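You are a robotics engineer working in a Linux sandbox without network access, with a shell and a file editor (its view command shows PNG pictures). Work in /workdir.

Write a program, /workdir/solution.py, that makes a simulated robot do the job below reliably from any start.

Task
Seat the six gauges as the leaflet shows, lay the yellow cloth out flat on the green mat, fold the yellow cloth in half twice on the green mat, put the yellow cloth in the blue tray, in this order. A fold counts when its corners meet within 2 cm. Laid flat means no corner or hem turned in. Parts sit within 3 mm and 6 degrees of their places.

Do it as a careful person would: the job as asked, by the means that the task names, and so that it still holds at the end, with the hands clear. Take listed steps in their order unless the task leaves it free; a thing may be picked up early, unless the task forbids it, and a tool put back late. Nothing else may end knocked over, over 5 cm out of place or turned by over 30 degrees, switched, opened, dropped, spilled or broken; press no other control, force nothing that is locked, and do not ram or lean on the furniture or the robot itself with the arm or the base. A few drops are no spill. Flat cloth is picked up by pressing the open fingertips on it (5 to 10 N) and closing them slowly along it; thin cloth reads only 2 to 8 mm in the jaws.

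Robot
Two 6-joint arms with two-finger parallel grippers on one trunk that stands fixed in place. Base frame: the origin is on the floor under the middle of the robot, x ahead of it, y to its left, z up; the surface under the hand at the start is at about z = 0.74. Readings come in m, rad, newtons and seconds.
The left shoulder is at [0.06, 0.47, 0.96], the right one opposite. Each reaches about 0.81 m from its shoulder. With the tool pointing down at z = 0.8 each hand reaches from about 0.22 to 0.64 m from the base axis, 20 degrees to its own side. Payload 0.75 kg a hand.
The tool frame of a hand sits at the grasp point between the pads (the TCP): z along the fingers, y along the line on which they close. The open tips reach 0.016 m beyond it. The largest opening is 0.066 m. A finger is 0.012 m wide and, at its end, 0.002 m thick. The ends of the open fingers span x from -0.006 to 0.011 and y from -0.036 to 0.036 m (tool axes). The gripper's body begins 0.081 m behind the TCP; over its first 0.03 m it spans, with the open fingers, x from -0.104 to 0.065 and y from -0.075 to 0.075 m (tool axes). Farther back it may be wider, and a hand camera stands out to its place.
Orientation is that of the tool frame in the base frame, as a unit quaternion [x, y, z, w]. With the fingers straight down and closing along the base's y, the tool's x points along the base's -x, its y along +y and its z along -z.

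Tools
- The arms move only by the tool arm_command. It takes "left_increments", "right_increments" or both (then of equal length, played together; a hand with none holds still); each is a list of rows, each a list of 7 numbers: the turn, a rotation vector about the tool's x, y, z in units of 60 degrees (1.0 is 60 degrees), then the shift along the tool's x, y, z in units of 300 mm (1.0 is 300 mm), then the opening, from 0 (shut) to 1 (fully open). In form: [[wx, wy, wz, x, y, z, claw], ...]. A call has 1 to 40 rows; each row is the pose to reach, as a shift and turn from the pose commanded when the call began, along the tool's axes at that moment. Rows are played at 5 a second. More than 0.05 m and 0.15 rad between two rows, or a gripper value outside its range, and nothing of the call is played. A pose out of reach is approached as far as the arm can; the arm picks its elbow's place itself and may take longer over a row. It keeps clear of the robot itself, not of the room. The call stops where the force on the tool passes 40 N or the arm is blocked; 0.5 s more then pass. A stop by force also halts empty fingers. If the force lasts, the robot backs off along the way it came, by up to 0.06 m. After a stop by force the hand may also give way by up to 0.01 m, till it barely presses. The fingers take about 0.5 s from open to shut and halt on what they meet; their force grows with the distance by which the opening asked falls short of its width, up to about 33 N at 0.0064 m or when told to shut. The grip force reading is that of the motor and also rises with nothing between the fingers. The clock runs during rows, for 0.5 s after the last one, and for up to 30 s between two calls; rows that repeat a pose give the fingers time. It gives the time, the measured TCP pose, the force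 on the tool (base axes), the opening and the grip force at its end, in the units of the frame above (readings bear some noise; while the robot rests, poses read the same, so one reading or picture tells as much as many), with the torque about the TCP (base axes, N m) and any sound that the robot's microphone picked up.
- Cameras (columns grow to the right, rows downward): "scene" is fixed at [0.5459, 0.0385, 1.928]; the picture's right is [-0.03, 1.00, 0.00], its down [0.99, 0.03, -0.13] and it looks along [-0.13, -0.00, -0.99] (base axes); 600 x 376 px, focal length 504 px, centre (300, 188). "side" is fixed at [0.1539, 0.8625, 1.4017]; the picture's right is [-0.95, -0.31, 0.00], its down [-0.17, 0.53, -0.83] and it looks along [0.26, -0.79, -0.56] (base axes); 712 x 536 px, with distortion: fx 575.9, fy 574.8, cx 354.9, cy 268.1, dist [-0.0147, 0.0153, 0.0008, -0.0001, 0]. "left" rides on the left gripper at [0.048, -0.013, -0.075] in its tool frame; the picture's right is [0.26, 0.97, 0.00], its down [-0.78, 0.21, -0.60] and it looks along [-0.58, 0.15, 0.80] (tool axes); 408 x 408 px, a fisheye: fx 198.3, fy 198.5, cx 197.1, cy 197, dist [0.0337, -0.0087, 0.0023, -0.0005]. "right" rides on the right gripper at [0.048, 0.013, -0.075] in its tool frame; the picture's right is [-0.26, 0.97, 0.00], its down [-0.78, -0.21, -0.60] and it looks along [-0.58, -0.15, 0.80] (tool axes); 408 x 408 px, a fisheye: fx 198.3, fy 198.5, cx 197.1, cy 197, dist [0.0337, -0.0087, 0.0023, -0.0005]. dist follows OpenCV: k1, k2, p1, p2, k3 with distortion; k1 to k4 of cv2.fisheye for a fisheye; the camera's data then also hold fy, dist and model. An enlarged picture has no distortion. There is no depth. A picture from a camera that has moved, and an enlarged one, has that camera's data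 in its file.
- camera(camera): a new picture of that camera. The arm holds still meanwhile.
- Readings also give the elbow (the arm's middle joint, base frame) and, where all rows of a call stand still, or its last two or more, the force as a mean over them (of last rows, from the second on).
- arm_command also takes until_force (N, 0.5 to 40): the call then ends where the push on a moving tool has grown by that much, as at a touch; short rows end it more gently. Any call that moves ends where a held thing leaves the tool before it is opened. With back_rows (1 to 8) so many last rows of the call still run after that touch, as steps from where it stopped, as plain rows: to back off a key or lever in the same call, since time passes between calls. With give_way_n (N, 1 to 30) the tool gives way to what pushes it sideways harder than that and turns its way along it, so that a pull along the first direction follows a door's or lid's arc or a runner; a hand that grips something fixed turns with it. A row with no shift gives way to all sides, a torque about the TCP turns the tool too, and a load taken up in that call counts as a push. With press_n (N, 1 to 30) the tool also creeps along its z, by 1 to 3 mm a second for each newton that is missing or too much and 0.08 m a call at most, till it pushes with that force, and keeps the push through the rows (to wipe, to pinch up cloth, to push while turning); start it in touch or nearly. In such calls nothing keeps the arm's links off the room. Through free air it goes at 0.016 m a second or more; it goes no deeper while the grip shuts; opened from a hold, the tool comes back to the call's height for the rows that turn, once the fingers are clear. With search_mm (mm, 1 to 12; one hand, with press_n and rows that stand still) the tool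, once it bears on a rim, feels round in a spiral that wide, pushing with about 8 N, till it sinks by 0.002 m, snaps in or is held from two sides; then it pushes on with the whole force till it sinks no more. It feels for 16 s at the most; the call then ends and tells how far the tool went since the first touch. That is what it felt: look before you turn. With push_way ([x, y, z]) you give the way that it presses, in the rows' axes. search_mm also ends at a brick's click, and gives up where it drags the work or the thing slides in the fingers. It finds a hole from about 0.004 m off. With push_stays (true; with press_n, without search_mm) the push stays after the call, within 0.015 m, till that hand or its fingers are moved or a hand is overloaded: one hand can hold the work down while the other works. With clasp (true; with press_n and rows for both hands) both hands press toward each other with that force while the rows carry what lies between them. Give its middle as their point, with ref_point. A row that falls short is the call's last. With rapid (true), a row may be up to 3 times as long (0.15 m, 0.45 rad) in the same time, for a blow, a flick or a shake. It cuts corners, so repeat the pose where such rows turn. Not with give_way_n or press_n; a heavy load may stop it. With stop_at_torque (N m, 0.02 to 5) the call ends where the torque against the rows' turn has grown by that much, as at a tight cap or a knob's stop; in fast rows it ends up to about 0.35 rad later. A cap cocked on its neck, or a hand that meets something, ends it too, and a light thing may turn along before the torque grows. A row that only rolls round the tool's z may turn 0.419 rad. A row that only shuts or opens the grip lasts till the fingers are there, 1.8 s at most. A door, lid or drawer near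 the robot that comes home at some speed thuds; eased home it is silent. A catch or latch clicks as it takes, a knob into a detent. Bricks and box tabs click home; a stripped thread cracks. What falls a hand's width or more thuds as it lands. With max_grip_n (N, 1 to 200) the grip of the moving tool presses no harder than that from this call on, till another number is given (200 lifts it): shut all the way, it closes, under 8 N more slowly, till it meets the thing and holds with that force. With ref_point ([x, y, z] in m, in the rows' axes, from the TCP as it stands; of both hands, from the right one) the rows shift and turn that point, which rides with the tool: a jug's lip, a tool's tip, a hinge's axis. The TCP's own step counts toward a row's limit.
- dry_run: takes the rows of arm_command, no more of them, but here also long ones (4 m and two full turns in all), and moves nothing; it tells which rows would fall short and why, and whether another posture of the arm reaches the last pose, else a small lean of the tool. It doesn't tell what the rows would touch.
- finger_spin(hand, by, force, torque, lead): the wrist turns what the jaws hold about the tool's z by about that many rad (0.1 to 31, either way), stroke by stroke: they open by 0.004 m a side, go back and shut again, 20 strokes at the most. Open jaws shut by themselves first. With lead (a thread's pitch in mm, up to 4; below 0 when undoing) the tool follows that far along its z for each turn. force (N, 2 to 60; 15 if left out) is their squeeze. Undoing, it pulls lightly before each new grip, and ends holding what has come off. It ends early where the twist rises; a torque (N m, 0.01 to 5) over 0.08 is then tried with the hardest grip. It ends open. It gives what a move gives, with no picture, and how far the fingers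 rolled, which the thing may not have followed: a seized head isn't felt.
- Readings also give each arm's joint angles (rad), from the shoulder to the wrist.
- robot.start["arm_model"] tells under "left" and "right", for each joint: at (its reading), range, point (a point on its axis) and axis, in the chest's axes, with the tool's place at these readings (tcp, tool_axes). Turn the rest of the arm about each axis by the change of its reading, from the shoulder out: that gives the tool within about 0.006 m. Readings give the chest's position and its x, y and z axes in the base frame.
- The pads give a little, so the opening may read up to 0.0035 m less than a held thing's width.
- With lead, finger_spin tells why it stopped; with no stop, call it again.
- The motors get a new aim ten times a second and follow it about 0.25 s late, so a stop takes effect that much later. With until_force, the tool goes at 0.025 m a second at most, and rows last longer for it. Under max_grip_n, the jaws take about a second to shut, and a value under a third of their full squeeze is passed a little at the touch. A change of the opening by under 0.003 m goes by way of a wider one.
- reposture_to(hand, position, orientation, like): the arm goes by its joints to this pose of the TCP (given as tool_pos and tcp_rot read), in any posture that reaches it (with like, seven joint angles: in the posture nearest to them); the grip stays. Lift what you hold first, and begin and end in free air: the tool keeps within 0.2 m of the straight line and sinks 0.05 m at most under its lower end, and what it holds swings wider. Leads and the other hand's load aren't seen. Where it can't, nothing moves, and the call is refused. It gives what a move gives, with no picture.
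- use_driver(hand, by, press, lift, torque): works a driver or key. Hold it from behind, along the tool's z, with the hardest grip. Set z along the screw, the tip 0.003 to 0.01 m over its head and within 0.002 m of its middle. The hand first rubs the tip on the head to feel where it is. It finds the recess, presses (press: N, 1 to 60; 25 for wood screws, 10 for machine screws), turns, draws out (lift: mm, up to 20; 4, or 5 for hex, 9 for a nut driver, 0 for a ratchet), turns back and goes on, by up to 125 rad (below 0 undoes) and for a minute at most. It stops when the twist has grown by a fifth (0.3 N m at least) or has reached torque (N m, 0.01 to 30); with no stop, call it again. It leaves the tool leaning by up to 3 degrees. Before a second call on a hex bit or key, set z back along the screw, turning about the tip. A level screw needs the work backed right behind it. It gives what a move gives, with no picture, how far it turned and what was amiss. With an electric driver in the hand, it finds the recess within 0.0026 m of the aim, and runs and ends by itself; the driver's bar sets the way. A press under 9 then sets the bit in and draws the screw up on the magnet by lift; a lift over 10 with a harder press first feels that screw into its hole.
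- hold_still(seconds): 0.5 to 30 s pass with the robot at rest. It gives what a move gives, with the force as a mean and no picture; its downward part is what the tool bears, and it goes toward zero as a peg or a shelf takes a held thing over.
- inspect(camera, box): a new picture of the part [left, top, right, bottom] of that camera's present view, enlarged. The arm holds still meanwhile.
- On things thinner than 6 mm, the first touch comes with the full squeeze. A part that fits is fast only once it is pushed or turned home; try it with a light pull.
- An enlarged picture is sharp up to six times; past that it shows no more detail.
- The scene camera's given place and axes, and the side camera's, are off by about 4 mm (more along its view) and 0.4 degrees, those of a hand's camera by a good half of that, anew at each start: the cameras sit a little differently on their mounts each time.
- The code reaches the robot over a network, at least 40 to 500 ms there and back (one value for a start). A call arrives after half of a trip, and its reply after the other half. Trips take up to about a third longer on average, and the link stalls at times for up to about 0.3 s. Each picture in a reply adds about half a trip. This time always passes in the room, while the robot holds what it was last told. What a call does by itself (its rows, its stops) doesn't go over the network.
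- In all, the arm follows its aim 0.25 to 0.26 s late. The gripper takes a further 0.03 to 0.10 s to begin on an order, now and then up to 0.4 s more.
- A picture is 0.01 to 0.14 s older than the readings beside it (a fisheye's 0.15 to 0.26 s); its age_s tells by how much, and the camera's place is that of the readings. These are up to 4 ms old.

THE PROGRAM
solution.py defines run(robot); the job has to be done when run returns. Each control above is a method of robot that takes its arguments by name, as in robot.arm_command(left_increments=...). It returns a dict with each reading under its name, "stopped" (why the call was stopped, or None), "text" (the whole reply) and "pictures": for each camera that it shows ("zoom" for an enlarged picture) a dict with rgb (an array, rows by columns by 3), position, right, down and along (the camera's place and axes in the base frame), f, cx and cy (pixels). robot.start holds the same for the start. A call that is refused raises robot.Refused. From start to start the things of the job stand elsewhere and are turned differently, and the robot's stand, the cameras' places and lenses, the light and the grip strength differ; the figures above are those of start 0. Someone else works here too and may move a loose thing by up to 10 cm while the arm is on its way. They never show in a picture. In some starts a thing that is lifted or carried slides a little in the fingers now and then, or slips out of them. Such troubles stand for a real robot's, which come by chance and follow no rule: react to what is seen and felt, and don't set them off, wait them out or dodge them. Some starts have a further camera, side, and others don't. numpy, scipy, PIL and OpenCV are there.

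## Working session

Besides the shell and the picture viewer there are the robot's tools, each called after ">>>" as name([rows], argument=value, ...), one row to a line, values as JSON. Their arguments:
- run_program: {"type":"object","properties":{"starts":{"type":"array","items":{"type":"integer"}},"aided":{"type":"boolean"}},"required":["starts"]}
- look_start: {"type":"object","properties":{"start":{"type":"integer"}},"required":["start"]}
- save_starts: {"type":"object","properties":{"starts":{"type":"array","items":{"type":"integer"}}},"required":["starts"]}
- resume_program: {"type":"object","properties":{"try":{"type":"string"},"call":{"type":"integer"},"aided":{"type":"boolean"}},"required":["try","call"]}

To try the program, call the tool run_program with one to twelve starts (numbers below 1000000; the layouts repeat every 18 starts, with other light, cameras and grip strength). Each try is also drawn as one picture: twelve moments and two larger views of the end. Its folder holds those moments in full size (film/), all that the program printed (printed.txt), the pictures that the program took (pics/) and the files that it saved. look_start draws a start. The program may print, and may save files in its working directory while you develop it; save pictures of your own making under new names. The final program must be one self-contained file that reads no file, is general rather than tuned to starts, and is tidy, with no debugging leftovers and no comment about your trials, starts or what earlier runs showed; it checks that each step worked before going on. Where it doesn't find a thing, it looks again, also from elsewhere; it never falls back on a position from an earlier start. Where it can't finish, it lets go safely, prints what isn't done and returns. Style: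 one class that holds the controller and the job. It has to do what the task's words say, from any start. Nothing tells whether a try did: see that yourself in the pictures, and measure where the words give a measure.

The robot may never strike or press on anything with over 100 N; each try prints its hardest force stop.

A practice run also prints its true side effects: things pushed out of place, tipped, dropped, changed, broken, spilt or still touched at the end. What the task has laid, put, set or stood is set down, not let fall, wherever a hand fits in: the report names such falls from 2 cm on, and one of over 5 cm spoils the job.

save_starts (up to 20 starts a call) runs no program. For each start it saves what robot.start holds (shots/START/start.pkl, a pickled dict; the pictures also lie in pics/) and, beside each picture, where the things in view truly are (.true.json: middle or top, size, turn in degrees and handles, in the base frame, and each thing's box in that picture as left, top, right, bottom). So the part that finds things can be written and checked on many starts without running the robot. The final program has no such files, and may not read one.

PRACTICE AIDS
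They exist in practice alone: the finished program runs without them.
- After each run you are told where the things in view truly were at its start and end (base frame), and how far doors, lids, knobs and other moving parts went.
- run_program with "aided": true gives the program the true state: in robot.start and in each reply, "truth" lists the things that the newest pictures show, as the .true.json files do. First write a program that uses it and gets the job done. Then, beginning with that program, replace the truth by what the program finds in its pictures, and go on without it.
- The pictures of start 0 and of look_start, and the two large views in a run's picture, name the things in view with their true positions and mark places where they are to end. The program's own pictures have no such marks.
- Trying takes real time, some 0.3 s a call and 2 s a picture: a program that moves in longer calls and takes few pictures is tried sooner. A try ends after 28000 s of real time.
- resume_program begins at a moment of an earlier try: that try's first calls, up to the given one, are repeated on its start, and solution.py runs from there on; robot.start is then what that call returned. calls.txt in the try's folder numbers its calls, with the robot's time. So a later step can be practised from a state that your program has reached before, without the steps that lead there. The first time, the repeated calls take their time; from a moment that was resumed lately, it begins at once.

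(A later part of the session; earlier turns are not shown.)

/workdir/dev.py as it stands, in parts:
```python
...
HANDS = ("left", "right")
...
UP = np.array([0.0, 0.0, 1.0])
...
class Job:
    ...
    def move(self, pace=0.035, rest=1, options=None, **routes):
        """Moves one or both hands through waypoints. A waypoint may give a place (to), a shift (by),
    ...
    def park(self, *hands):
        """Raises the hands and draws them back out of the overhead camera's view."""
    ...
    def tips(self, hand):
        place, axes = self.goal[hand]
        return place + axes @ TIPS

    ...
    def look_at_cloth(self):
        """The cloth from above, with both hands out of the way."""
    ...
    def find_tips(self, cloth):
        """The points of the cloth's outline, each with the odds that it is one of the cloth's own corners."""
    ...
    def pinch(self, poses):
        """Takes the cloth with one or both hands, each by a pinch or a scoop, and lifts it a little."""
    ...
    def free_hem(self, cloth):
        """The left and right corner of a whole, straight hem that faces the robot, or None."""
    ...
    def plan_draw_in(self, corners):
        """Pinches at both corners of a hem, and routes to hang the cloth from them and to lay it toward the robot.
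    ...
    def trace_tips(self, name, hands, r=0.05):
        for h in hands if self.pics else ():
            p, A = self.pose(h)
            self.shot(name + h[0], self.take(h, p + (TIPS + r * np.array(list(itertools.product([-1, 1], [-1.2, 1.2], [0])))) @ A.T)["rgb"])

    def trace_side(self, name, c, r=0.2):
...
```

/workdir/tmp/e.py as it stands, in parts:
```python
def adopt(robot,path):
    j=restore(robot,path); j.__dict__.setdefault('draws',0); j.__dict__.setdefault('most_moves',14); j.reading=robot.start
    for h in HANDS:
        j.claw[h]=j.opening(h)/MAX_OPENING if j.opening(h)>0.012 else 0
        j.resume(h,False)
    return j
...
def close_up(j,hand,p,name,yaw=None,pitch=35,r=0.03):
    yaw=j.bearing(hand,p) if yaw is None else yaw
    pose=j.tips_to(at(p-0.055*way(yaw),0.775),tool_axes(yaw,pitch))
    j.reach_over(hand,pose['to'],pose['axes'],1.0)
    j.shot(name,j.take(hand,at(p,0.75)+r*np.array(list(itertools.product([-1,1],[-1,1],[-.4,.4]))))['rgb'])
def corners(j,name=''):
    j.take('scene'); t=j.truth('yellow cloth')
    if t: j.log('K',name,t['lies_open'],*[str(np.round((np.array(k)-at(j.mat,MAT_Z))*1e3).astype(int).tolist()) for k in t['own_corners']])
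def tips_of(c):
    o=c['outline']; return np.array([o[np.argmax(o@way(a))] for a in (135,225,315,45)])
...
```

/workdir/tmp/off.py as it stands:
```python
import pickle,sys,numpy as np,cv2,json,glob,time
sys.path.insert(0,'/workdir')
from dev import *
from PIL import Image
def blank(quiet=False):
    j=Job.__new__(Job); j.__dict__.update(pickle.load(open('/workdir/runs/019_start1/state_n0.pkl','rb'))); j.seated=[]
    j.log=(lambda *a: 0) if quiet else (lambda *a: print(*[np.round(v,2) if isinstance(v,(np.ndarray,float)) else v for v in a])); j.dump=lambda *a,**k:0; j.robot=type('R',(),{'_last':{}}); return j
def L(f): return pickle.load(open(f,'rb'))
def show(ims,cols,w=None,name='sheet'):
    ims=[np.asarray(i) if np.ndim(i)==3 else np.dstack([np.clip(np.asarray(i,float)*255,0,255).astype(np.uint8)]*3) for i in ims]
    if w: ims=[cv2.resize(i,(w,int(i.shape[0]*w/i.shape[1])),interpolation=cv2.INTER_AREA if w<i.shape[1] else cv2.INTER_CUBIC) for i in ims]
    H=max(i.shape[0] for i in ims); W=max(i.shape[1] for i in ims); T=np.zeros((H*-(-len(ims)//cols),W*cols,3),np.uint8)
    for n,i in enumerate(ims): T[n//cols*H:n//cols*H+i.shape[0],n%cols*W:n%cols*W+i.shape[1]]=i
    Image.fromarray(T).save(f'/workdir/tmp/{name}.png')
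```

```bash
cd /workdir && cat src/p6_fold.py && cat exp/common.py && cat exp/e31.py && cat src/init.txt && cat src/dbg.py
```

```text
#BEGIN CONSTANTS
FOLD_YAW = 45
#END CONSTANTS
    # ---------------------------------------------------------------- folding

    def fold(self, poses, hem, yaw, width, beyond, low):
        """Hangs the cloth from one hem, lays its lower half on the mat and brings the held hem down on the other."""
        hold = self.hold_of(poses, 36)
        hang = self.abreast(hold, self.hang_path(hold, hem - 0.06 * way(yaw), yaw, 1.04))
        lay = self.abreast(hold, [(hem + far * way(yaw), z, yaw) for far, z in ((-0.04, 1.0), (0.05, 0.975), (0.13, 0.92), (0.14, 0.87), (0.10, 0.85))])
        self.pinch(poses)
        self.move(pace=0.03, rest=4, **hang)
        self.check_hold(*HANDS)
        self.trace_side("hang", at(hem, 0.9))  #dbg
        self.move(pace=0.02, **lay)
        self.trace_side("top", at(hem + 0.08 * way(yaw), 0.8))  #dbg
        for path in [(0.03, 0.79)], [(0.005, low + 0.012), (0, low)]:
            corners = []
            for hand in HANDS:
                points = self.glance(hand, hem + 0.03 * way(yaw) + way(yaw + 90) * SIDE[hand] * width / 2)
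                corners.append(points[np.argmax(points @ way(yaw + 135 * SIDE[hand]))])
            self.log("HEM", (np.mean(corners, 0) - hem) @ np.array([way(yaw), way(yaw + 90)]).T, wrap(heading(corners[0] - corners[1]) - 90 - yaw), length(corners[0] - corners[1]))  #dbg
            hem, yaw = np.mean(corners, 0), wrap(heading(corners[0] - corners[1]) - 90)
            self.move(pace=0.015, **self.abreast(hold, [(hem + (beyond + far) * way(yaw), z, yaw) for far, z in path]))
        self.trace_tips("end", HANDS)  #dbg
        self.let_go(*HANDS)

    def half_line(self, cloth, near, far, inward):
        """The point of a side hem that halves it: at the middle stripe if that shows, else between its corners."""
        along, middle = unit(far - near), (near + far) / 2
        slides, depths = np.arange(-0.025, 0.0251, MAP_STEP), np.arange(-0.02, 0.045, MAP_STEP)
        points = middle + slides[:, None, None] * along + depths[:, None] * inward
        cells = np.moveaxis((points - cloth["origin"]) / MAP_STEP, -1, 0)
        inside = ndimage.map_coordinates(cloth["mask"].astype(np.float32), cells, order=1)
        red = ndimage.map_coordinates(self.tints(cloth["image"])[0], cells, order=1)[:, (inside > 0.9).all(0)][:, 4:].mean(1)
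        slide = slides[red.argmax()] if red.max() > np.median(red) + 0.025 else 0.0
        self.log("half", slide, red.max() - np.median(red))  #dbg
        return middle + slide * along + (depths[-1] - inside.sum(1).mean() * MAP_STEP) * inward

    def fold_once(self, cloth):
        """Lifts the cloth by its half line, so that it hangs double, and draws it down onto the mat at a slant."""
        corners, poses = self.corners_of(cloth, 0), {}
        across = unit(corners[0] + corners[3] - corners[1] - corners[2])
        for hand, near, far in zip(HANDS, corners[:2], corners[:1:-1]):
            point = self.half_line(cloth, near, far, -SIDE[hand] * across) - 0.011 * SIDE[hand] * across
            poses[hand] = dict(self.plan_pinch(hand, point, heading(across) - 90)[1], claw=0.055 / MAX_OPENING)
        hold = self.hold_of(poses)
        crease = self.mat + [-0.01, 0] - 0.06 * way(FOLD_YAW)
        path = [(crease + far * way(FOLD_YAW), z, FOLD_YAW * part) for far, z, part in
                ((0.17, 0.89, 0.7), (0.15, 0.86, 0.8), (0.08, 0.835, 1), (0.035, 0.79, 1), (0, 0.754, 1))]
        hang, lay = self.abreast(hold, [(hold.middle, 0.895, hold.yaw), path[0]]), self.abreast(hold, path[1:])
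        self.pinch(poses)
        self.move(pace=0.025, rest=4, **hang)
        self.check_hold(*HANDS)
        self.trace_side("hang", at(crease + 0.1, 0.85))  #dbg
        self.move(pace=0.02, **lay)
        self.let_go(*HANDS)

    def fold_again(self, cloth):
        corners = self.corners_of(cloth, FOLD_YAW - 90)
        along = heading(corners[0] - corners[1])
        poses = {hand: self.plan_scoop(corner - 0.014 * SIDE[hand] * way(along), along + 90, along + 90 + 90 * SIDE[hand], 36)
                 for hand, corner in zip(HANDS, corners)}
        self.log("gap", self.hand_gap([(poses[h]["to"], poses[h]["axes"]) for h in HANDS]))  #dbg
        hem = np.array([self.mat[0] - 0.12, np.clip(-0.06, self.mat[1] - 0.1, self.mat[1] + 0.1)])
        self.fold(poses, hem, 0, CLOTH_SIDE / 2, 0.018, 0.757)


def adopt(robot,path):
    j=restore(robot,path); j.__dict__.setdefault('draws',0); j.__dict__.setdefault('most_moves',14); j.reading=robot.start
    for h in HANDS:
        j.claw[h]=j.opening(h)/MAX_OPENING if j.opening(h)>0.012 else 0
        j.resume(h,False)
    return j
def look(j,name,r=0.17):
    cloth=j.look_at_cloth(); j.trace_cloth(name,cloth); j.trace_side(name+'s',at(cloth['middle'],0.75),r); return cloth
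def lean_pose(j,hand,point,yaws,claw,tilt=0,out=None):
    best=None
    for yaw in yaws:
        for pitch in range(8,48,2):
            A=tool_axes(yaw,pitch)
            if tilt: A=turn(np.cross(UP,at(way(out),0))*np.radians(tilt))@A
            pose=j.tips_to(at(point,MAT_Z),A,claw=claw/MAX_OPENING)
            d,b=j.stretch(hand,pose['to'],A)
            roll=abs(wrap(yaw-j.bearing(hand,point)))
            if 0.26<d<0.568 and 0.4<b<2 and roll<110:
                c=pitch+0.1*roll
                if best is None or c<best[0]: best=c,pose
                break
    return best[1]
def close_up(j,hand,p,name,yaw=None,pitch=35,r=0.03):
    yaw=j.bearing(hand,p) if yaw is None else yaw
    pose=j.tips_to(at(p-0.055*way(yaw),0.775),tool_axes(yaw,pitch))
    j.reach_over(hand,pose['to'],pose['axes'],1.0)
    j.shot(name,j.take(hand,at(p,0.75)+r*np.array(list(itertools.product([-1,1],[-1,1],[-.4,.4]))))['rgb'])
def corners(j,name=''):
    j.take('scene'); t=j.truth('yellow cloth')
    if t: j.log('K',name,t['lies_open'],*[str(np.round((np.array(k)-at(j.mat,MAT_Z))*1e3).astype(int).tolist()) for k in t['own_corners']])
def tips_of(c):
    o=c['outline']; return np.array([o[np.argmax(o@way(a))] for a in (135,225,315,45)])
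def dab(j,k,op=0.025,side=0.009,inset=0.006,roll=0.014,pull=0.016):
    yaw0=wrap(heading(k[0]-k[1])-90); X,Y=way(yaw0),way(yaw0+90); poses={}
    for h,c in zip(HANDS,k):
        poses[h]=lean_pose(j,h,c+inset*X-SIDE[h]*(side+op/2)*Y,[yaw0],op)
    j.move(**{h:[dict(p,to=at(p['to'],0.9)),{'by':UP*(p['to'][2]-0.865)}] for h,p in poses.items()})
    for h in poses: j.locate(h); j.trim(h)
    j.move(pace=0.01,**{h:{'to':p['to']+UP*0.015} for h,p in poses.items()}); j.trace_tips('d0',HANDS)
    j.move(pace=0.005,**{h:{'to':p['to']+at(roll*X,0.002)} for h,p in poses.items()})
    j.press(4,**{h:{'rows':5} for h in HANDS}); j.trace_tips('d1',HANDS)
    j.press(4,**{h:{'by':at(-pull*X+SIDE[h]*Y*0.005,0)} for h in HANDS}); j.trace_tips('d2',HANDS)
    j.lift_off(*HANDS,by=0.06)
def hem_lay(j,k,inset=0.018,op=0.046,side=0.016,back=0.015,tilt=8,pull=0.07,taut=0.003,force=2,part=0.011):
    poses={}; yaw0=wrap(heading(k[0]-k[1])-90); X=np.array([1.,0]); pics,j.pics=j.pics,False
    for h,c in zip(HANDS,k):
        p=c+(inset+op/2)*way(yaw0)-SIDE[h]*side*way(yaw0+90)
        poses[h]=dict(j.plan_pinch(h,p,yaw0)[1],claw=op/MAX_OPENING)
    hold=j.hold_of(poses,tilt=tilt)
    hold=hold._replace(span=0.3-2*side+taut); drop=0.3-inset-op
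    y=j.mat[1]; far=np.array([j.mat[0]+0.17,y]); near=np.array([j.mat[0]-0.165+inset+pull+0.005-back,y])
    j.pinch(poses); j.pics=pics
    j.move(pace=0.03,rest=4,**j.abreast(hold,j.hang_path(hold,far,0,MAT_Z+drop+0.045))); corners(j,'hang')
    h0=inset+0.02
    path=[(far+(near-far)*a,MAT_Z+h0+(drop-h0)*b,0) for a,b in ((0.04,1),(0.3,0.8),(0.55,0.55),(0.75,0.25),(0.88,0.06),(1,0))]
    j.move(pace=0.02,**j.abreast(hold,path)); corners(j,'low')
    j.move(pace=0.008,**j.abreast(hold,[(near+back*a*X,MAT_Z+h0*b,0) for a,b in ((0.1,0.75),(0.6,0.45),(1,0.15))]))
    j.press(force,**{h:{'rows':6} for h in HANDS}); j.trace_side('down',at(near,0.77),0.15); corners(j,'down')
    j.press(force,**{h:[{'rows':2,'claw':0.015/MAX_OPENING,'by':[-0.012,part*SIDE[h],0]},{'rows':8,'claw':0.062/MAX_OPENING,'by':[-0.028,0,0]}] for h in HANDS}); j.trace_tips('half',HANDS); j.trace_side('half',at(near,0.77),0.15); corners(j,'half')
    j.press(force,**{h:{'by':[-0.012,0,0]} for h in HANDS}); j.trace_tips('open',HANDS); corners(j,'open')
    j.lift_off(*HANDS,by=0.06)
def spatula(j,k,tilts=(40,40),op=0.03,lead=0.008,slide=0.04,side=0.014,force=2):
    yaw0=wrap(heading(k[0]-k[1])-90); X,Y=at(way(yaw0),0),at(way(yaw0+90),0); poses={}; ups={}
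    for h,c,t in zip(HANDS,k,tilts):
        A=turn(-Y*np.radians(t))@tool_axes(yaw0-90*SIDE[h]); up=ups[h]=A[:,1]*np.sign(A[2,1])
        poses[h]=j.tips_to(at(c,MAT_Z)-lead*X-SIDE[h]*side*Y+up*(op/2+0.002),A,claw=op/MAX_OPENING)
    j.touch_down(poses,force); j.trace_tips('pre',HANDS,0.04); corners(j)
    j.press(force,**{h:{'by':X*slide/2} for h in HANDS}); j.trace_tips('s1',HANDS,0.04); corners(j)
    j.press(force,**{h:{'by':X*slide/2} for h in HANDS}); j.trace_tips('s2',HANDS,0.04); corners(j); j.trace_side('s2',at(np.mean(k[:2],0),0.76),0.15)
    j.move(rest=3,**{h:{'claw':0,'by':-ups[h]*op/2*0.8,'rows':5} for h in HANDS})
    j.lift_off(*HANDS); j.log('P',*[j.opening(h) for h in HANDS]); j.trace_tips('up',HANDS,0.04); corners(j)
    return poses
def run(robot):
    j=adopt(robot,'/workdir/runs/065_start55/state_n251.pkl')
    c=j.look_at_cloth()
    for y in 0.0,0.1,0.2:
      for t in 24,30,40:
        A=turn([0,-np.radians(t),0])@tool_axes(-90); P,B=j.aim['left']; up=A[:,1]*np.sign(A[2,1])
        xs=[0.4]+list(np.arange(0.36,0.25,-0.005))
        rows=[np.r_[turn_of(B.T@A)/(np.pi/3),(np.array([x,y,MAT_Z if x<0.39 else 0.9])+up*0.015-A@TIPS-P)@B/0.3,0.45].tolist() for x in xs]
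        tx=robot.dry_run(left_increments=rows)['text']; j.log(y,t,tx[:150].replace('\n',' '))
    for i in range(3):
        c['tips']=j.find_tips(c); k=j.free_hem(c) or tips_of(c)[:2]; j.pics=i==0
        j.draw_in(*j.plan_draw_in(k)); j.pics=False
        c=look(j,'b%d'%i); corners(j)
        self.scene_pose = self.mat = self.mat_yaw = self.mat_mask = self.map = self.tiles = None
        self.stand = self.overhead = self.outlines = self.held = None
        self.places, self.seated = {}, []
        self.tray = self.around = None
        self.tried = []
        self.draws = 0
        self.most_moves = 14
    # debugging aids (not in the final build)
    def log(self, *a):
        if not hasattr(self, "_f"):
            import time; self._f = open("log.txt", "w"); self._t = time.time(); self._np = 0; self._calls = []
        import time
        fmt = lambda v: np.array2string(np.asarray(v, float), precision=4 if np.abs(v).max() < 1.5 else 1, suppress_small=True, max_line_width=300).replace("\n", "") if isinstance(v, np.ndarray) and v.size else (f"{v:.4g}" if isinstance(v, (float, np.floating)) else str(v))
        self._f.write(f"[c{self.robot._n} t{self.reading['time_s']:.0f} w{time.time() - self._t:.0f}] " + " ".join(" ".join(fmt(v).split()) for v in a) + "\n"); self._f.flush()

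    def trace_call(self, rows, options):
        r = self.reading
        import pickle
        with open("calls.pkl", "ab") as f:
            for h in rows: pickle.dump(dict(h=h, aim=self.inverse(h, *self.aim[h], self.read_joints(h), true=False), q=self.read_joints(h), J=self.forward(h, self.read_joints(h))[2], F=r[h + "_ft_force"], T=r[h + "_torque"], opt=options, stopped=r["stopped"]), f)
        extra = [l for l in r["text"].split("\n") if not l.startswith(("time_s", "left_", "right_", "chest", "left joints", "right joints", "stops so far"))]
        self.log("  mv", len(next(iter(rows.values()))), *[f"{h[0]}:{np.round(self.pose(h)[0], 3).tolist()} e{np.round((self.pose(h)[0] - self.goal[h][0]) * 1e3, 1).tolist()} F{np.round(r[h + '_ft_force']).astype(int).tolist()} w{self.opening(h) * 1e3:.1f} g{r[h + '_finger_force']}".replace(", ", ",") for h in rows], *([options] if options else []), *extra)

    def trace_picture(self, camera, picture):
        pass

    def dump(self, name, **data):
        import pickle
        self.log("dump", name)
        pickle.dump(data, open(f"d_{self.robot._n:04d}_{name}.pkl", "wb"))

    def save_state(self, name):
        import pickle
        pickle.dump({k: v for k, v in self.__dict__.items() if k not in ("robot", "_f", "_t", "_np", "_calls")}, open(f"state_{name}.pkl", "wb"))
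        self.log("STATE", name)

    def truth(self, name):
        for t in self.robot._last.get("truth", []):
            if t["name"] == name: return t


    def before_pinch(self, hand, pose):
        t = self.truth("yellow cloth")
        if t:
            p = pose["to"] + pose["axes"] @ TIPS; k = np.array(t["own_corners"]); c = k[length(k - p).argmin()]
            self.log("corner-from-pinch", hand, (c - p) * 1e3)

    pics = False

    def shot(self, name, rgb):
        cv2.imwrite(f"z_{self.robot._n:04d}_{name}.jpg", rgb[..., ::-1])

    def trace_mask(self, name, image, mask):
        if self.pics:
            v = image.copy(); cv2.drawContours(v, cv2.findContours(mask.astype(np.uint8), 0, 1)[0], -1, (255, 0, 255)); self.shot(name, v)

    def trace_tips(self, name, hands, r=0.05):
        for h in hands if self.pics else ():
            p, A = self.pose(h)
            self.shot(name + h[0], self.take(h, p + (TIPS + r * np.array(list(itertools.product([-1, 1], [-1.2, 1.2], [0])))) @ A.T)["rgb"])

    def trace_side(self, name, c, r=0.2):
        if not self.pics: return
        if "side" not in self.frames:
            try: self.frames["side"] = self.wrap_picture(self.robot.camera(camera="side")["pictures"]["side"], "side")
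            except Exception: self.frames["side"] = None
        if self.frames["side"] is None: return
        px = self.project(self.frames["side"], np.asarray(c) + r * np.array(list(itertools.product([-.8, .8], [-1, 1], [-.7, .7]))))
        self.shot(name, self.enlarge("side", np.clip(px.min(0), 0, [690, 510]), np.clip(px.max(0), 20, [712, 536]))["rgb"])

    def trace_cloth(self, name, cloth):
        t = self.truth("yellow cloth"); rect = cv2.minAreaRect((cloth["outline"] * 1e3).astype(np.float32))
        self.log("CLOTH", name, "area", cloth["area"] / 0.09, "rect", np.sort(rect[1]), round(wrap(rect[2], 90)), "mid", cloth["middle"] - self.mat)
        if t:
            k = np.array(t["own_corners"])
            self.log("  TRUE", t["lies_open"], t["top_z"], "gaps", np.array([round(length(a - b) * 1e3) for a, b in itertools.combinations(k, 2)]), "z", (k[:, 2] - MAT_Z) * 1e3)
        self.shot(name, cloth["image"]); self.save_state(name)

    def trace_pair(self, pair):
        t = self.truth("yellow cloth")
        if t: self.log("  true corner dist", *[round(length(np.array(t["own_corners"])[:, :2] - g["at"]).min() * 1e3) for g in pair])
```

```bash
cd /workdir && python3 zs.py 071 5 280; cat zs.py; cat go.sh; ls; ls runs 2>/dev/null | tail -5
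```

```text
"""zs.py RUNGLOB [cols] [w] [pattern]: sheet of z_*.jpg shots"""
import sys; sys.path.insert(0,'/workdir/tmp')
from off import *
a=sys.argv+[None]*4
F=sorted(glob.glob(f'/workdir/runs/{a[1]}*/z_*{a[4] or ""}*')); ims=[]
w=int(a[3] or 300)
for f in F:
    i=np.array(Image.open(f)); i=cv2.resize(i,(w,int(i.shape[0]*w/i.shape[1])),interpolation=cv2.INTER_AREA); cv2.putText(i,f.split('start')[1].split('/')[0]+':'+f.split('z_')[-1][:-4].lstrip('0'),(2,12),0,0.45,(255,255,255),1); ims.append(i)
show(ims,int(a[2] or 6))
#!/bin/bash
cd /workdir; cat exp/common.py exp/$1.py > tmp/e.py; python3 build.py tmp/e.py; python3 -m py_compile solution.py
__pycache__
build.py
cl.py
col.py
cs.sh
cv.py
dev.py
exp
fit.py
fit2.py
fit3.py
fitc.py
gl.sh
go.sh
gs.py
kin.py
lg.sh
lib.py
loc.py
loc2.py
mv.sh
pick.py
pics
ps.sh
runs
sheet.py
shots
sl.sh
solution.py
src
start0
tmp
zs.py
067_start54
068_start55
069_start54
070_start55
071_start55
```

View /workdir/tmp/sheet.png

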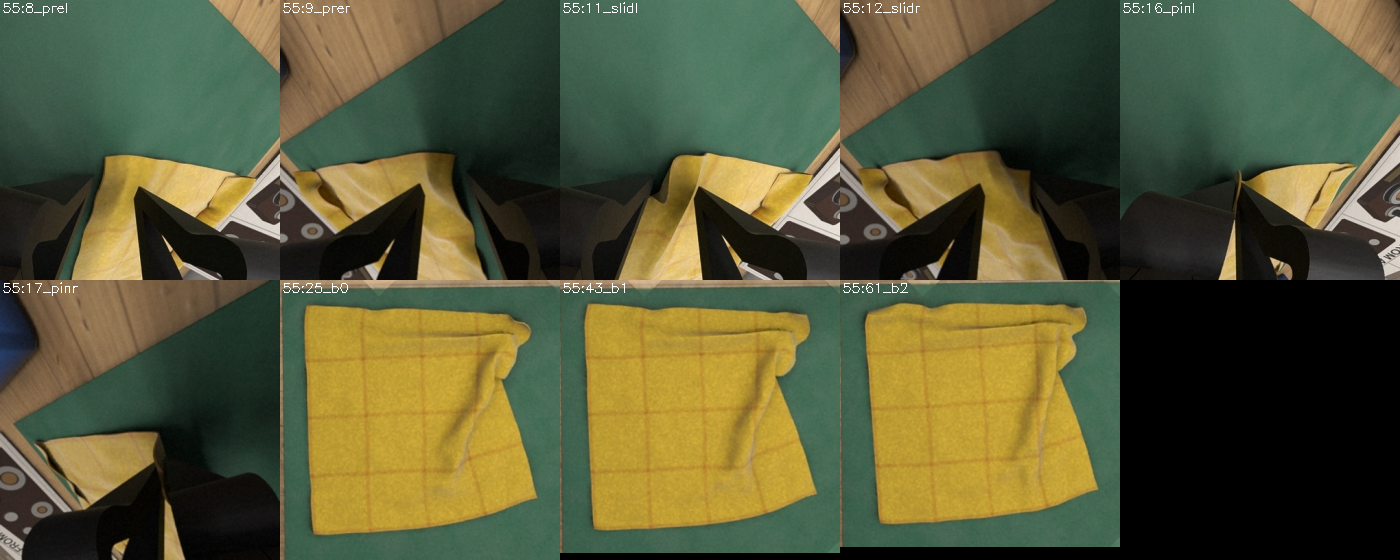

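```bash
cd /workdir && grep -v '  mv\|dump\|STATE' runs/071_start55/log.txt | cut -c1-220 | tail -40
```

```text
[c27 t503 w53] mv 13 l:[0.367,0.126,0.803] e[5.0,0.6,2.4] F[1,-3,6] w30.0 g0.1 r:[0.344,-0.131,0.804] e[4.1,-2.2,3.6] F[2,4,6] w30.4 g0.0
[c28 t503 w54] locate left 0.43 [-0.4773 -0.1386 -0.5927] [ 0.332 -0.158 0.0196]
[c29 t503 w55] locate right 0.66 [-0.3633 -0.0638 -0.0285] [-0.0018 0.0362 -0.0012]
[c30 t506 w56] mv 4 l:[0.36,0.125,0.77] e[-1.3,-0.0,-0.5] F[-6,8,7] w30.0 g0.1 r:[0.339,-0.128,0.769] e[-1.1,0.1,-1.4] F[-4,-9,6] w30.4 g0.0
[c31 t508 w58] mv 5 l:[0.361,0.124,0.767] e[-0.4,-1.9,-3.7] F[-9,11,11] w30.0 g0.6 r:[0.339,-0.128,0.766] e[-1.0,1.0,-4.8] F[-10,-12,13] w30.4 g0.0 {'press_n': 3, 'push_way': [3.6055550369671006e-17, 0.0, 0.9999999999994
[c32 t510 w61] mv 7 l:[0.391,0.118,0.767] e[1.5,-5.2,-3.8] F[-10,10,9] w30.4 g0.3 r:[0.367,-0.124,0.766] e[-1.7,6.8,-4.6] F[-14,-10,11] w30.7 g1.0
[c33 t512 w64] mv 6 l:[0.385,0.121,0.761] e[6.1,-2.8,-3.4] F[8,-7,4] w7.3 g6.1 r:[0.364,-0.128,0.76] e[6.0,1.8,-4.4] F[5,2,5] w4.0 g21.9
[c34 t513 w65] mv 1 l:[0.385,0.121,0.761] e[6.1,-2.7,-3.4] F[7,-7,5] w7.3 g6.1 r:[0.364,-0.128,0.76] e[6.1,1.8,-4.3] F[4,0,6] w4.0 g22.0
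[c35 t514 w68] mv 4 l:[0.381,0.122,0.782] e[2.0,-1.9,-7.8] F[8,-8,-11] w2.0 g22.1 r:[0.361,-0.129,0.781] e[2.8,0.9,-7.9] F[8,10,-10] w2.0 g22.4
[c35 t514 w68] PINCH 2.0mms 2.0mms
[c36 t519 w77] mv 22 l:[0.671,0.132,1.073] e[6.6,-1.9,-4.5] F[-20,14,-4] w2.0 g22.2 r:[0.669,-0.132,1.073] e[5.2,2.1,-4.0] F[-2,0,3] w2.0 g21.9
[c37 t525 w89] mv 27 l:[0.363,0.129,0.766] e[2.4,-3.4,2.5] F[-3,5,5] w2.0 g21.9 r:[0.363,-0.13,0.766] e[2.9,2.2,2.6] F[-3,-6,6] w2.0 g22.3
[c38 t527 w91] mv 5 l:[0.375,0.129,0.773] e[4.1,-2.7,0.8] F[-2,1,-8] w32.7 g0.1 r:[0.374,-0.13,0.774] e[3.1,2.2,1.9] F[-3,-2,-8] w33.0 g0.0
[c39 t529 w94] mv 7 l:[0.365,0.13,0.844] e[4.9,-2.2,3.1] F[1,1,-8] w0.0 g16.9 r:[0.362,-0.131,0.841] e[2.1,0.7,0.9] F[0,-3,-10] w0.0 g17.0
[c40 t533 w95] mv 15 l:[0.158,0.226,1.063] e[8.1,5.7,3.5] F[4,-10,4] w0.0 g17.7 r:[0.159,-0.225,1.061] e[9.2,-5.3,1.3] F[6,10,5] w0.0 g16.8
[c41 t533 w96] tray [ 0.6345 -0.3088] 0 (0.20399999618530273, 0.20800000429153442)
[c43 t533 w97] CLOTH b1 area 0.8642 rect [295.1 298.1] 2 mid [-0.0225 -0.0308]
[c43 t533 w97] TRUE 0.88 0.771 gaps [293. 391. 293. 280. 387. 237.] z [ 3. 1. 21. 1.]
[c44 t533 w98] K  0.88 [126, -163, 3] [-167, -168, 1] [-152, 111, 21] [84, 127, 1]
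[c44 t533 w98] HEMS (np.float64(1.14), np.float64(0.285))
[c44 t533 w98] DRAW IN
[c45 t538 w99] mv 12 l:[0.352,0.13,0.804] e[1.7,1.2,3.3] F[1,-3,6] w30.0 g0.0 r:[0.342,-0.124,0.801] e[4.4,-0.4,0.5] F[1,2,6] w29.7 g0.1
[c46 t538 w100] locate left 0.48 [ 0.0304 -0.1417 -0.2637] [ 0.1588 -0.1235 0.0482]
[c47 t538 w101] locate right 0.64 [-0.1958 0.1537 -0.2819] [-0.0235 -0.0301 -0.038 ]
[c48 t540 w102] mv 4 l:[0.351,0.128,0.77] e[0.6,-1.6,0.1] F[-4,5,6] w30.0 g0.1 r:[0.337,-0.122,0.773] e[-0.3,1.9,2.6] F[-1,-2,6] w29.7 g0.2
[c49 t542 w103] mv 5 l:[0.352,0.127,0.766] e[1.0,-2.2,-4.1] F[-12,14,13] w30.0 g0.7 r:[0.337,-0.122,0.766] e[-1.0,1.2,-4.6] F[-5,-6,7] w29.7 g0.0 {'press_n': 3, 'push_way': [-2.804320584307745e-17, 0.0, 0.999999999999422
[c50 t544 w106] mv 7 l:[0.381,0.123,0.766] e[2.7,-5.1,-3.9] F[-8,9,5] w30.0 g0.6 r:[0.367,-0.123,0.765] e[1.2,2.0,-4.9] F[-8,-10,6] w29.7 g0.1
[c51 t546 w109] mv 6 l:[0.376,0.126,0.761] e[8.1,-2.4,-2.9] F[7,-6,5] w2.6 g13.5 r:[0.359,-0.124,0.761] e[3.6,0.9,-3.2] F[5,4,6] w2.6 g22.5
[c52 t547 w110] mv 1 l:[0.376,0.126,0.761] e[8.0,-2.3,-3.0] F[7,-5,5] w2.6 g12.9 r:[0.359,-0.124,0.761] e[3.5,0.8,-3.3] F[5,4,5] w2.6 g22.7
[c53 t548 w112] mv 4 l:[0.372,0.128,0.782] e[3.4,-0.6,-7.4] F[6,-9,-10] w2.6 g22.2 r:[0.356,-0.125,0.782] e[0.5,-0.0,-7.5] F[8,12,-10] w2.3 g22.0
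[c53 t548 w112] PINCH 2.6mms 2.3mms
[c54 t554 w121] mv 22 l:[0.671,0.134,1.071] e[6.7,-0.4,-6.2] F[-17,11,-2] w2.6 g21.8 r:[0.667,-0.131,1.072] e[3.2,3.0,-5.1] F[-20,-14,-6] w2.3 g21.7
[c55 t560 w130] mv 27 l:[0.365,0.129,0.766] e[4.7,-2.8,3.0] F[-5,8,7] w2.6 g21.2 r:[0.363,-0.129,0.768] e[2.6,3.5,4.7] F[0,0,5] w2.3 g21.8
[c56 t561 w132] mv 5 l:[0.377,0.131,0.774] e[5.4,-1.4,1.4] F[-1,1,-7] w33.3 g0.1 r:[0.374,-0.131,0.774] e[2.6,1.1,1.8] F[0,4,-7] w33.3 g0.0
[c57 t564 w135] mv 7 l:[0.366,0.131,0.843] e[5.9,-1.1,2.0] F[0,2,-8] w0.0 g15.5 r:[0.363,-0.131,0.842] e[2.3,1.3,1.3] F[-1,-3,-9] w0.0 g15.7
[c58 t567 w137] mv 15 l:[0.16,0.226,1.062] e[9.9,5.6,2.2] F[5,-10,4] w0.0 g15.5 r:[0.159,-0.226,1.06] e[8.6,-5.7,-0.1] F[5,12,6] w0.0 g15.2
[c59 t567 w137] tray [ 0.6345 -0.3088] 0 (0.20399999618530273, 0.20800000429153442)
[c61 t567 w138] CLOTH b2 area 0.8523 rect [292.1 292.3] 4 mid [-0.0222 -0.0259]
[c61 t567 w138] TRUE 0.87 0.77 gaps [276. 386. 290. 274. 381. 246.] z [ 3. 1. 27. 1.]
[c62 t567 w139] K  0.87 [126, -155, 3] [-150, -167, 1] [-157, 106, 27] [86, 132, 1]
```

```bash
cd /workdir && cat > exp/e32.py <<'EOF'
def run(robot):
    j=adopt(robot,'/workdir/runs/071_start55/state_b0.pkl')
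    c=j.look_at_cloth(); j.pics=True
    p=j.mat+[-0.115,0.095]
    for i,yaw in enumerate((-90,-45,0)):
        close_up(j,'left',p,'c%d'%i,yaw=yaw,r=0.04)
    j.park('left')
    c['tips']=j.find_tips(c); k=j.free_hem(c) or tips_of(c)[:2]
    poses,hang,lay=j.plan_draw_in(k); j.pics=False
    j.pinch(poses); j.pics=True
    j.move(pace=0.03,rest=4,**hang); corners(j,'hang')
    j.trace_side('hang',(j.tips('left')+j.tips('right'))/2-[0,0,0.13],0.2)
    j.trace_side('hang2',j.tips('left')-[0,0.02,0.05],0.07)
    j.trace_tips('h',['left'],0.06)
    for i in range(2):
        j.move(pace=0.049,rest=0,**{h:[{'by':UP*0.09},{'by':-UP*0.09},{'by':UP*0.09},{'by':-UP*0.09}] for h in HANDS})
    j.move(rest=3,**{h:{'rows':2} for h in HANDS}); corners(j,'shaken')
    j.trace_side('shaken',(j.tips('left')+j.tips('right'))/2-[0,0,0.13],0.2)
EOF
./go.sh e32; grep -n "CLOTH b0" runs/071_start55/log.txt; sed -n 20,28p runs/071_start55/calls.txt; grep -n "c1[3-5] " runs/071_start55/log.txt | cut -c1-200; wc -l runs/071_start55/calls.txt; tail -3 runs/071_start55/calls.txt
```

```text
31:[c25 t499 w51] CLOTH b0 area 0.867 rect [295. 299.] 2 mid [-0.0209 -0.0346]
20 26.5 s arm_command
21 26.7 s camera
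22 28.8 s arm_command
23 30.4 s arm_command
24 34.9 s arm_command
25 35.1 s camera
26 38.4 s arm_command
27 38.5 s camera
28 41.2 s arm_command
20:[c13 t477 w18] mv 6 l:[0.454,0.134,0.764] e[11.1,-2.9,-0.0] F[12,-10,-2] w2.0 g21.8 r:[0.436,-0.113,0.759] e[6.4,1.3,-5.4] F[6,5,5] w2.6 g21.9
21:[c14 t478 w20] mv 1 l:[0.453,0.134,0.764] e[10.9,-2.9,-0.0] F[12,-8,-2] w2.0 g21.8 r:[0.436,-0.113,0.759] e[6.4,1.3,-5.4] F[5,6,5] w2.6 g22.0
22:[c15 t479 w22] mv 4 l:[0.446,0.136,0.781] e[3.4,-0.9,-8.1] F[9,-10,-9] w2.0 g21.6 r:[0.433,-0.114,0.78] e[2.8,-0.1,-9.6] F[9,10,-10] w2.0 g21.4
23:[c15 t479 w22] PINCH 2.0mms 2.0mms
322 runs/071_start55/calls.txt
320 568.0 s inspect
321 568.2 s inspect
322 568.5 s camera
```

```bash
cd /workdir && sed -n 280,290p runs/071_start55/calls.txt
```

```text
280 492.7 s arm_command
281 495.0 s arm_command
282 498.7 s arm_command
283 498.9 s camera
284 499.2 s inspect
285 499.5 s inspect
286 499.8 s camera
287 503.3 s arm_command
288 503.5 s camera
289 504.0 s camera
290 505.9 s arm_command
```

>>> resume_program(try="071_start55", call=285, aided=true)

```text
start 55: the program crashed; ended at 504 s after 5 calls; force stops 0; side effects: none; picture: runs/072_start55/film.png
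truly, at the start (base frame, m): green plug gauge middle [0.341, 0.231, 0.778], turned -74.0 degrees; orange plug gauge middle [0.33, 0.326, 0.778], turned -102.0 degrees; blue plug gauge middle [0.43, 0.564, 0.778], turned 67.0 degrees; black plug gauge middle [0.47, 0.445, 0.778], turned -1.0 degrees; small ring gauge middle [0.372, 0.417, 0.748], turned -155.0 degrees; large ring gauge middle [0.526, 0.507, 0.75], turned 5.0 degrees; yellow cloth middle [0.414, -0.378, 0.759], its own corners [[0.354, -0.329, 0.765], [0.393, -0.428, 0.742], [0.354, -0.422, 0.741], [0.449, -0.274, 0.741]], 19% lying open; green mat top [0.511, 0.02, 0.743], turned 90.0 degrees; cloth tray top [0.636, -0.315, 0.744], turned -90.0 degrees; gauge stand middle [0.586, 0.355, 0.762], turned -90.0 degrees; blue tray middle [0.636, -0.315, 0.755], turned -90.0 degrees
truly, at the end (base frame, m): green plug gauge middle [0.614, 0.43, 0.792], turned 6.0 degrees; orange plug gauge middle [0.615, 0.382, 0.792], turned -141.0 degrees; blue plug gauge middle [0.616, 0.331, 0.792], turned 80.0 degrees; black plug gauge middle [0.617, 0.279, 0.792], turned -47.0 degrees; small ring gauge middle [0.56, 0.4, 0.778], turned -152.0 degrees; large ring gauge middle [0.561, 0.308, 0.78], turned -27.0 degrees; yellow cloth middle [0.483, -0.005, 0.747], its own corners [[0.637, -0.142, 0.749], [0.343, -0.148, 0.744], [0.365, 0.127, 0.769], [0.595, 0.148, 0.744]], 88% lying open; green mat top [0.511, 0.02, 0.743], turned 90.0 degrees; cloth tray top [0.636, -0.315, 0.744], turned -90.0 degrees; gauge stand middle [0.585, 0.353, 0.762], turned -89.0 degrees; knurled spindle nut middle [0.556, 0.59, 0.749], turned -90.0 degrees
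Traceback (most recent call last):
  File "solution.py", line 1909, in run
    close_up(j,'left',p,'c%d'%i,yaw=yaw,r=0.04)
    ~~~~~~~~^^^^^^^^^^^^^^^^^^^^^^^^^^^^^^^^^^^
  File "solution.py", line 1857, in close_up
    j.reach_over(hand,pose['to'],pose['axes'],1.0)
    ~~~~~~~~~~~~^^^^^^^^^^^^^^^^^^^^^^^^^^^^^^^^^^
  File "solution.py", line 767, in reach_over
    self.move(**{hand: route + [{"to": place, "axes": axes, "claw": claw}]})
    ~~~~~~~~~^^^^^^^^^^^^^^^^^^^^^^^^^^^^^^^^^^^^^^^^^^^^^^^^^^^^^^^^^^^^^^^
  File "solution.py", line 300, in move
    raise Trouble(f"the {hand} wrist would have to flip")
<run_path>.Trouble: the left wrist would have to flip
```

```bash
cd /workdir && sed -i 's/(-90,-45,0)/(-55,-20)/' exp/e32.py && ./go.sh e32; wc -l src/*.py; cat src/p1_arm.py
```

```text
    74 src/dbg.py
   103 src/p0_head.py
   245 src/p1_arm.py
   334 src/p2_see.py
    50 src/p3_room.py
   449 src/p4_gauges.py
   487 src/p5_cloth.py
    67 src/p6_fold.py
  1809 total
    # ---------------------------------------------------------------- arms

    def __init__(self, robot):
        self.robot = robot
        self.reading = robot.start
        self.chain, self.aim, self.goal, self.claw = {}, {}, {}, {}
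        self.joints, self.slide, self.offset = {}, {}, {}
        self.error, self.doubt, self.mount = {}, {}, {}
        self.gain, self.frames = {}, {}
        chest = np.array(robot.start["chest position"])
        used = [0, 1, 3, 4, 5, 6]
        for hand in HANDS:
            model = robot.start["arm_model"][hand]
            chain = self.chain[hand] = {
                "at": np.array(model["at"])[used], "range": np.array(model["range"])[used],
                "point": np.array(model["point"])[used] + chest, "axis": unit(np.array(model["axis"])[used]),
                "tcp": np.array(model["tcp"]) + chest,
                "axes": turn(turn_of(np.array(model["tool_axes"]).T))}
            self.aim[hand] = self.goal[hand] = chain["tcp"], chain["axes"]
            self.claw[hand] = min(1.0, self.opening(hand) / MAX_OPENING)
            self.joints[hand] = chain["at"].copy()
            self.slide[hand], self.offset[hand] = np.zeros(6), np.zeros(3)
            self.error[hand] = np.zeros(18)
            self.doubt[hand] = np.diag(np.r_[0.02, 0.01, 0.015, 0.06, 0.025, 0.05, 0.012, 0.02, 0.02,
                                             [0.002] * 3, [0.006, 0.006, 0.03], [0.008, 0.008, 0.003]] ** 2)
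            picture = self.wrap_picture(robot.start["pictures"][hand], hand)
            self.mount[hand] = {"shift": np.zeros(3), "turn": picture["axes"] @ chain["axes"],
                                "place": (picture["place"] - chain["tcp"]) @ chain["axes"]}
        #INIT

    def opening(self, hand):
        return self.reading[hand + "_gripper_width"]

    def forward(self, hand, joints):
        """Tool pose and Jacobian of the arm as its motors know it."""
        chain = self.chain[hand]
        rotation, shift, axes, points = np.eye(3), np.zeros(3), [], []
        for axis, point, angle in zip(chain["axis"], chain["point"], joints - chain["at"]):
            axes.append(rotation @ axis)
            points.append(rotation @ point + shift)
            step = turn(axis * angle)
            shift = shift + rotation @ (point - step @ point)
            rotation = rotation @ step
        place, axes = rotation @ chain["tcp"] + shift, np.array(axes)
        return place, rotation @ chain["axes"], np.vstack([np.cross(axes, place - np.array(points)).T, axes.T])

    def true_forward(self, hand, joints):
        """The same, corrected by the calibration: joint offsets, sag, tool offset and base offset."""
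        error = self.error[hand]
        bent = joints + error[:6]
        bent[[1, 2, 4]] -= error[6:9] * self.forward(hand, joints)[2][2, [1, 2, 4]]
        place, axes, jacobian = self.forward(hand, bent)
        return place + axes @ error[9:12] + error[15:], axes @ turn(error[12:15]), jacobian

    def inverse(self, hand, place, axes, joints, true=True):
        joints = joints.copy()
        for _ in range(40):
            now, now_axes, jacobian = (self.true_forward if true else self.forward)(hand, joints)
            miss = np.r_[place - now, turn_of(axes @ now_axes.T)]
            if np.abs(miss).max() < 3e-5:
                return joints
            step = np.linalg.solve(jacobian.T @ jacobian + 1e-6 * np.eye(6), jacobian.T @ miss)
            joints += step / max(1.0, np.abs(step).max() / 0.3)
        raise Trouble(f"the {hand} hand cannot reach {np.round(place, 2)}")

    def read_joints(self, hand):
        """Joint angles, refined by the finer reading of the tool's pose."""
        rough = np.array(self.reading[hand + "_joint angles"])[[0, 1, 3, 4, 5, 6]]
        place, axes, jacobian = self.forward(hand, rough)
        miss = np.array(self.reading[hand + "_tool_pos"]) - place
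        return rough + jacobian[:3].T @ np.linalg.solve(jacobian[:3] @ jacobian[:3].T + 1e-3 * np.eye(3), miss)

    def pose(self, hand):
        """Where the tool truly is."""
        return self.true_forward(hand, self.read_joints(hand))[:2]

    def learn_pose(self, hand, joints, place, axes, noise):
        """Kalman update of the calibration from one measured tool pose."""
        now, now_axes, jacobian = self.true_forward(hand, joints)
        effect = np.zeros((6, 18))
        effect[:, :6] = jacobian
        effect[:, 6:9] = -jacobian[:, [1, 2, 4]] * jacobian[2, [1, 2, 4]]
        effect[:3, 9:12] = effect[3:, 12:15] = now_axes
        effect[:3, 15:] = np.eye(3)
        doubt = self.doubt[hand] + effect.T @ effect * 1e-7
        gain = doubt @ effect.T @ np.linalg.inv(effect @ doubt @ effect.T + noise)
        self.error[hand] = self.error[hand] + gain @ np.r_[place - now, turn_of(axes @ now_axes.T)]
        self.doubt[hand] = (np.eye(18) - gain @ effect) @ doubt

    def lag(self, hand, joints, slide):
        """How far each motor's aim must lead its joint to overcome weight and friction."""
        lever = -self.forward(hand, joints)[2][2]
        middle = np.array([2, 12 - 42 * lever[1], -9 + 20 * lever[2], -11, 1 - 45 * lever[4], 5])
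        width = np.array([2.5, 4 + 27 * lever[1], 7.5, 0, 3.5, 2.5])
        return (middle + width * slide) * 1e-3

    def stretch(self, hand, place, axes):
        """Distance from shoulder to wrist, and the wrist's bend (below 0 if upward), at a tool pose."""
        wrist = place - WRIST_LENGTH * axes[:, 2] - self.chain[hand]["point"][1]
        distance = length(wrist)
        slope = np.arcsin(wrist[2] / distance) - np.arccos(min(1.0, distance / 0.606))
        forearm = np.r_[np.cos(slope) * unit(wrist[:2]), np.sin(slope)]
        under = np.r_[np.sin(slope) * unit(wrist[:2]), -np.cos(slope)]
        return distance, np.copysign(np.arccos(np.clip(forearm @ axes[:, 2], -1, 1)), under @ axes[:, 2])

    def bearing(self, hand, place):
        return heading(np.asarray(place)[:2] - self.chain[hand]["point"][1][:2])

    def least_pitch(self, hand, place, yaw, limit=0.555, most=80):
        """The smallest lean with which a place is in easy reach, or None."""
        for pitch in range(most + 1):
            distance, bend = self.stretch(hand, place, tool_axes(yaw, pitch))
            if distance < limit and 0.4 < bend < 2.0:
                return pitch
        return None

    def easy_axes(self, hand, place, yaw=None, pitch=0):
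        """A comfortable tool orientation for a place."""
        yaw = self.bearing(hand, place) if yaw is None else yaw
        least = self.least_pitch(hand, place, yaw)
        least = 45 if least is None else least
        while pitch > least and self.stretch(hand, place, tool_axes(yaw, pitch))[1] < 0.4:
            pitch -= 2
        return tool_axes(yaw, max(pitch, least))

    def plan(self, routes, pace):
        """Cuts the hands' waypoints into equally many true poses, all within reach, with their openings."""
        paths = {hand: [] for hand in routes}
        now = {hand: (*self.goal[hand], self.claw[hand]) for hand in routes}
        for points in zip(*routes.values()):
            ends, rows = {}, 1
            for hand, point in zip(routes, points):
                place, axes, claw = now[hand]
                ends[hand] = (np.asarray(point.get("to", place), float) + point.get("by", 0.0),
                              point.get("axes", axes), point.get("claw", claw))
                rows = max(rows, point.get("rows", 1), length(ends[hand][0] - place) / pace,
                           length(turn_of(axes.T @ ends[hand][1])) / min(0.13, 8 * pace))
            for hand in routes:
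                (place, axes, claw), end = now[hand], ends[hand]
                spin = turn_of(axes.T @ end[1])
                for part in np.linspace(0, 1, int(np.ceil(rows - 1e-6)) + 1)[1:]:
                    between, turned = place + part * (end[0] - place), axes @ turn(part * spin)
                    wrist = between - WRIST_LENGTH * turned[:, 2] - self.chain[hand]["point"][1]
                    excess = length(wrist[:2]) - np.sqrt(max(0.0, FULL_REACH ** 2 - wrist[2] ** 2))
                    between[:2] -= max(0.0, excess) * unit(wrist[:2])
                    paths[hand].append((between, turned, claw + part * (end[2] - claw)))
            now = ends
        return paths

    def move(self, pace=0.035, rest=1, options=None, **routes):
        """Moves one or both hands through waypoints. A waypoint may give a place (to), a shift (by),
        an orientation (axes), an opening (claw) and a least number of rows."""
        routes = {hand: route if isinstance(route, list) else [route] for hand, route in routes.items()}
        paths, aims, ends = self.plan(routes, pace), {}, {}
        for hand, path in paths.items():
            joints, slide = self.joints[hand], self.slide[hand]
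            aims[hand] = [(*self.aim[hand], self.claw[hand])]
            for place, axes, claw in path:
                before, joints = joints, self.inverse(hand, place - self.offset[hand], axes, joints)
                if abs(joints[3]) > max(2.3, abs(before[3])):
                    raise Trouble(f"the {hand} wrist would have to flip")
                slide = np.clip(slide + (joints - before) / 0.002, -1, 1)
                aims[hand].append((*self.forward(hand, joints + self.lag(hand, joints, slide))[:2], claw))
            ends[hand] = joints, slide, path[-1][:2]
        for hand in paths:
            self.joints[hand], self.slide[hand], self.goal[hand] = ends[hand]
        self.play(aims, rest, options or {})

    def play(self, aims, rest, options):
        """Sends motor aims as rows; it is trouble if they are stopped or end far from the goal."""
        rows = {hand: [] for hand in aims}
        for pairs in zip(*(zip(aim, aim[1:]) for aim in aims.values())):
            spins = [turn_of(start[1].T @ end[1]) for start, end in pairs]
            count = max(max(length(end[0] - start[0]) / 0.048, length(spin) / 0.145, 1.0)
                        for (start, end), spin in zip(pairs, spins))
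            for hand, (start, end), spin in zip(aims, pairs, spins):
                for part in np.linspace(0, 1, int(np.ceil(count)) + 1)[1:]:
                    rows[hand].append((start[0] + part * (end[0] - start[0]), start[1] @ turn(part * spin),
                                       start[2] + part * (end[2] - start[2])))
        rows = {hand: path + path[-1:] * rest for hand, path in rows.items()}
        for first in range(0, len(next(iter(rows.values()))), 40):
            call = {}
            for hand, path in rows.items():
                place, axes = self.aim[hand]
                call[hand + "_increments"] = [
                    np.r_[turn_of(axes.T @ row[1]) / (np.pi / 3), (row[0] - place) @ axes / 0.3,
                          np.clip(row[2], 0, 1)].tolist() for row in path[first:first + 40]]
            self.reading = self.robot.arm_command(**call, **options)
            for hand, path in rows.items():
                last = path[first:first + 40][-1]
                self.aim[hand], self.claw[hand] = last[:2], last[2]
            self.trace_call(rows, options)  #dbg
            if self.reading["stopped"] or "out of reach" in self.reading["text"]:
                short = max(length(self.pose(hand)[0] - self.goal[hand][0]) for hand in rows)
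                for hand in rows:
                    self.resume(hand, exact=bool(self.reading["stopped"]))
                if self.reading["stopped"] or short > 0.025:
                    raise Trouble(self.reading["stopped"] or "a pose is out of reach")
                return

    def resume(self, hand, exact):
        """Takes up the pose at which a call has left a hand."""
        joints = self.joints[hand] = self.read_joints(hand)
        self.goal[hand], self.offset[hand] = self.pose(hand), np.zeros(3)
        self.aim[hand] = self.forward(hand, joints + (0 if exact else self.lag(hand, joints, 0)))[:2]
        if self.claw[hand] > 0:
            self.claw[hand] = min(1.0, self.opening(hand) / MAX_OPENING)

    def trim(self, hand, point=np.zeros(3), share=1.0):
        """Makes later moves allow for how far a point of the tool rests from where it was sent."""
        (place, axes), (sent, sent_axes, _) = self.pose(hand), self.true_forward(hand, self.joints[hand])
        self.offset[hand] = self.offset[hand] + share * (place - sent + (axes - sent_axes) @ point - self.offset[hand])

    def regain_posture(self, hand, place, axes):
        """Goes by the joints to a pose in free air, in the arm's usual posture."""
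        joints = self.chain[hand]["at"]
        for part in np.linspace(0, 1, 9)[1:]:
            start, start_axes = self.chain[hand]["tcp"], self.chain[hand]["axes"]
            joints = self.inverse(hand, start + part * (place - start), start_axes @ turn(part * turn_of(start_axes.T @ axes)), joints)
        aim = self.forward(hand, joints + self.lag(hand, joints, 0))[:2]
        self.reading = self.robot.reposture_to(hand=hand, position=aim[0].tolist(), like=np.insert(joints, 2, 0).tolist(),
                                               orientation=Rotation.from_matrix(aim[1]).as_quat().tolist())
        self.aim[hand], self.goal[hand], self.joints[hand], self.offset[hand] = aim, (place, axes), joints, np.zeros(3)

    def park(self, *hands):
        """Raises the hands and draws them back out of the overhead camera's view."""
        routes = {}
        for hand in hands:
            place, axes = self.goal[hand]
            raised = at(place, max(place[2], 0.92))
            if self.stretch(hand, raised, axes)[0] > 0.575:
                raised[:2] -= 0.03 * way(self.bearing(hand, place))
            between = np.array([min(place[0], 0.3), 0.25 * SIDE[hand], 1.04])
            routes[hand] = [{"to": raised}, {"to": between, "axes": self.easy_axes(hand, between)},
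                            {"to": np.array([0.15, 0.22 * SIDE[hand], 1.06]), "axes": tool_axes(-70 * SIDE[hand])}]
            if length(place - routes[hand][2]["to"]) < 0.02:
                del routes[hand]
        try:
            if routes:
                self.move(pace=0.045, rest=0, **routes)
        except Trouble:
            for hand, (_, between, parked) in routes.items():
                self.regain_posture(hand, between["to"], between["axes"])
                self.move(pace=0.045, rest=0, **{hand: parked})
```

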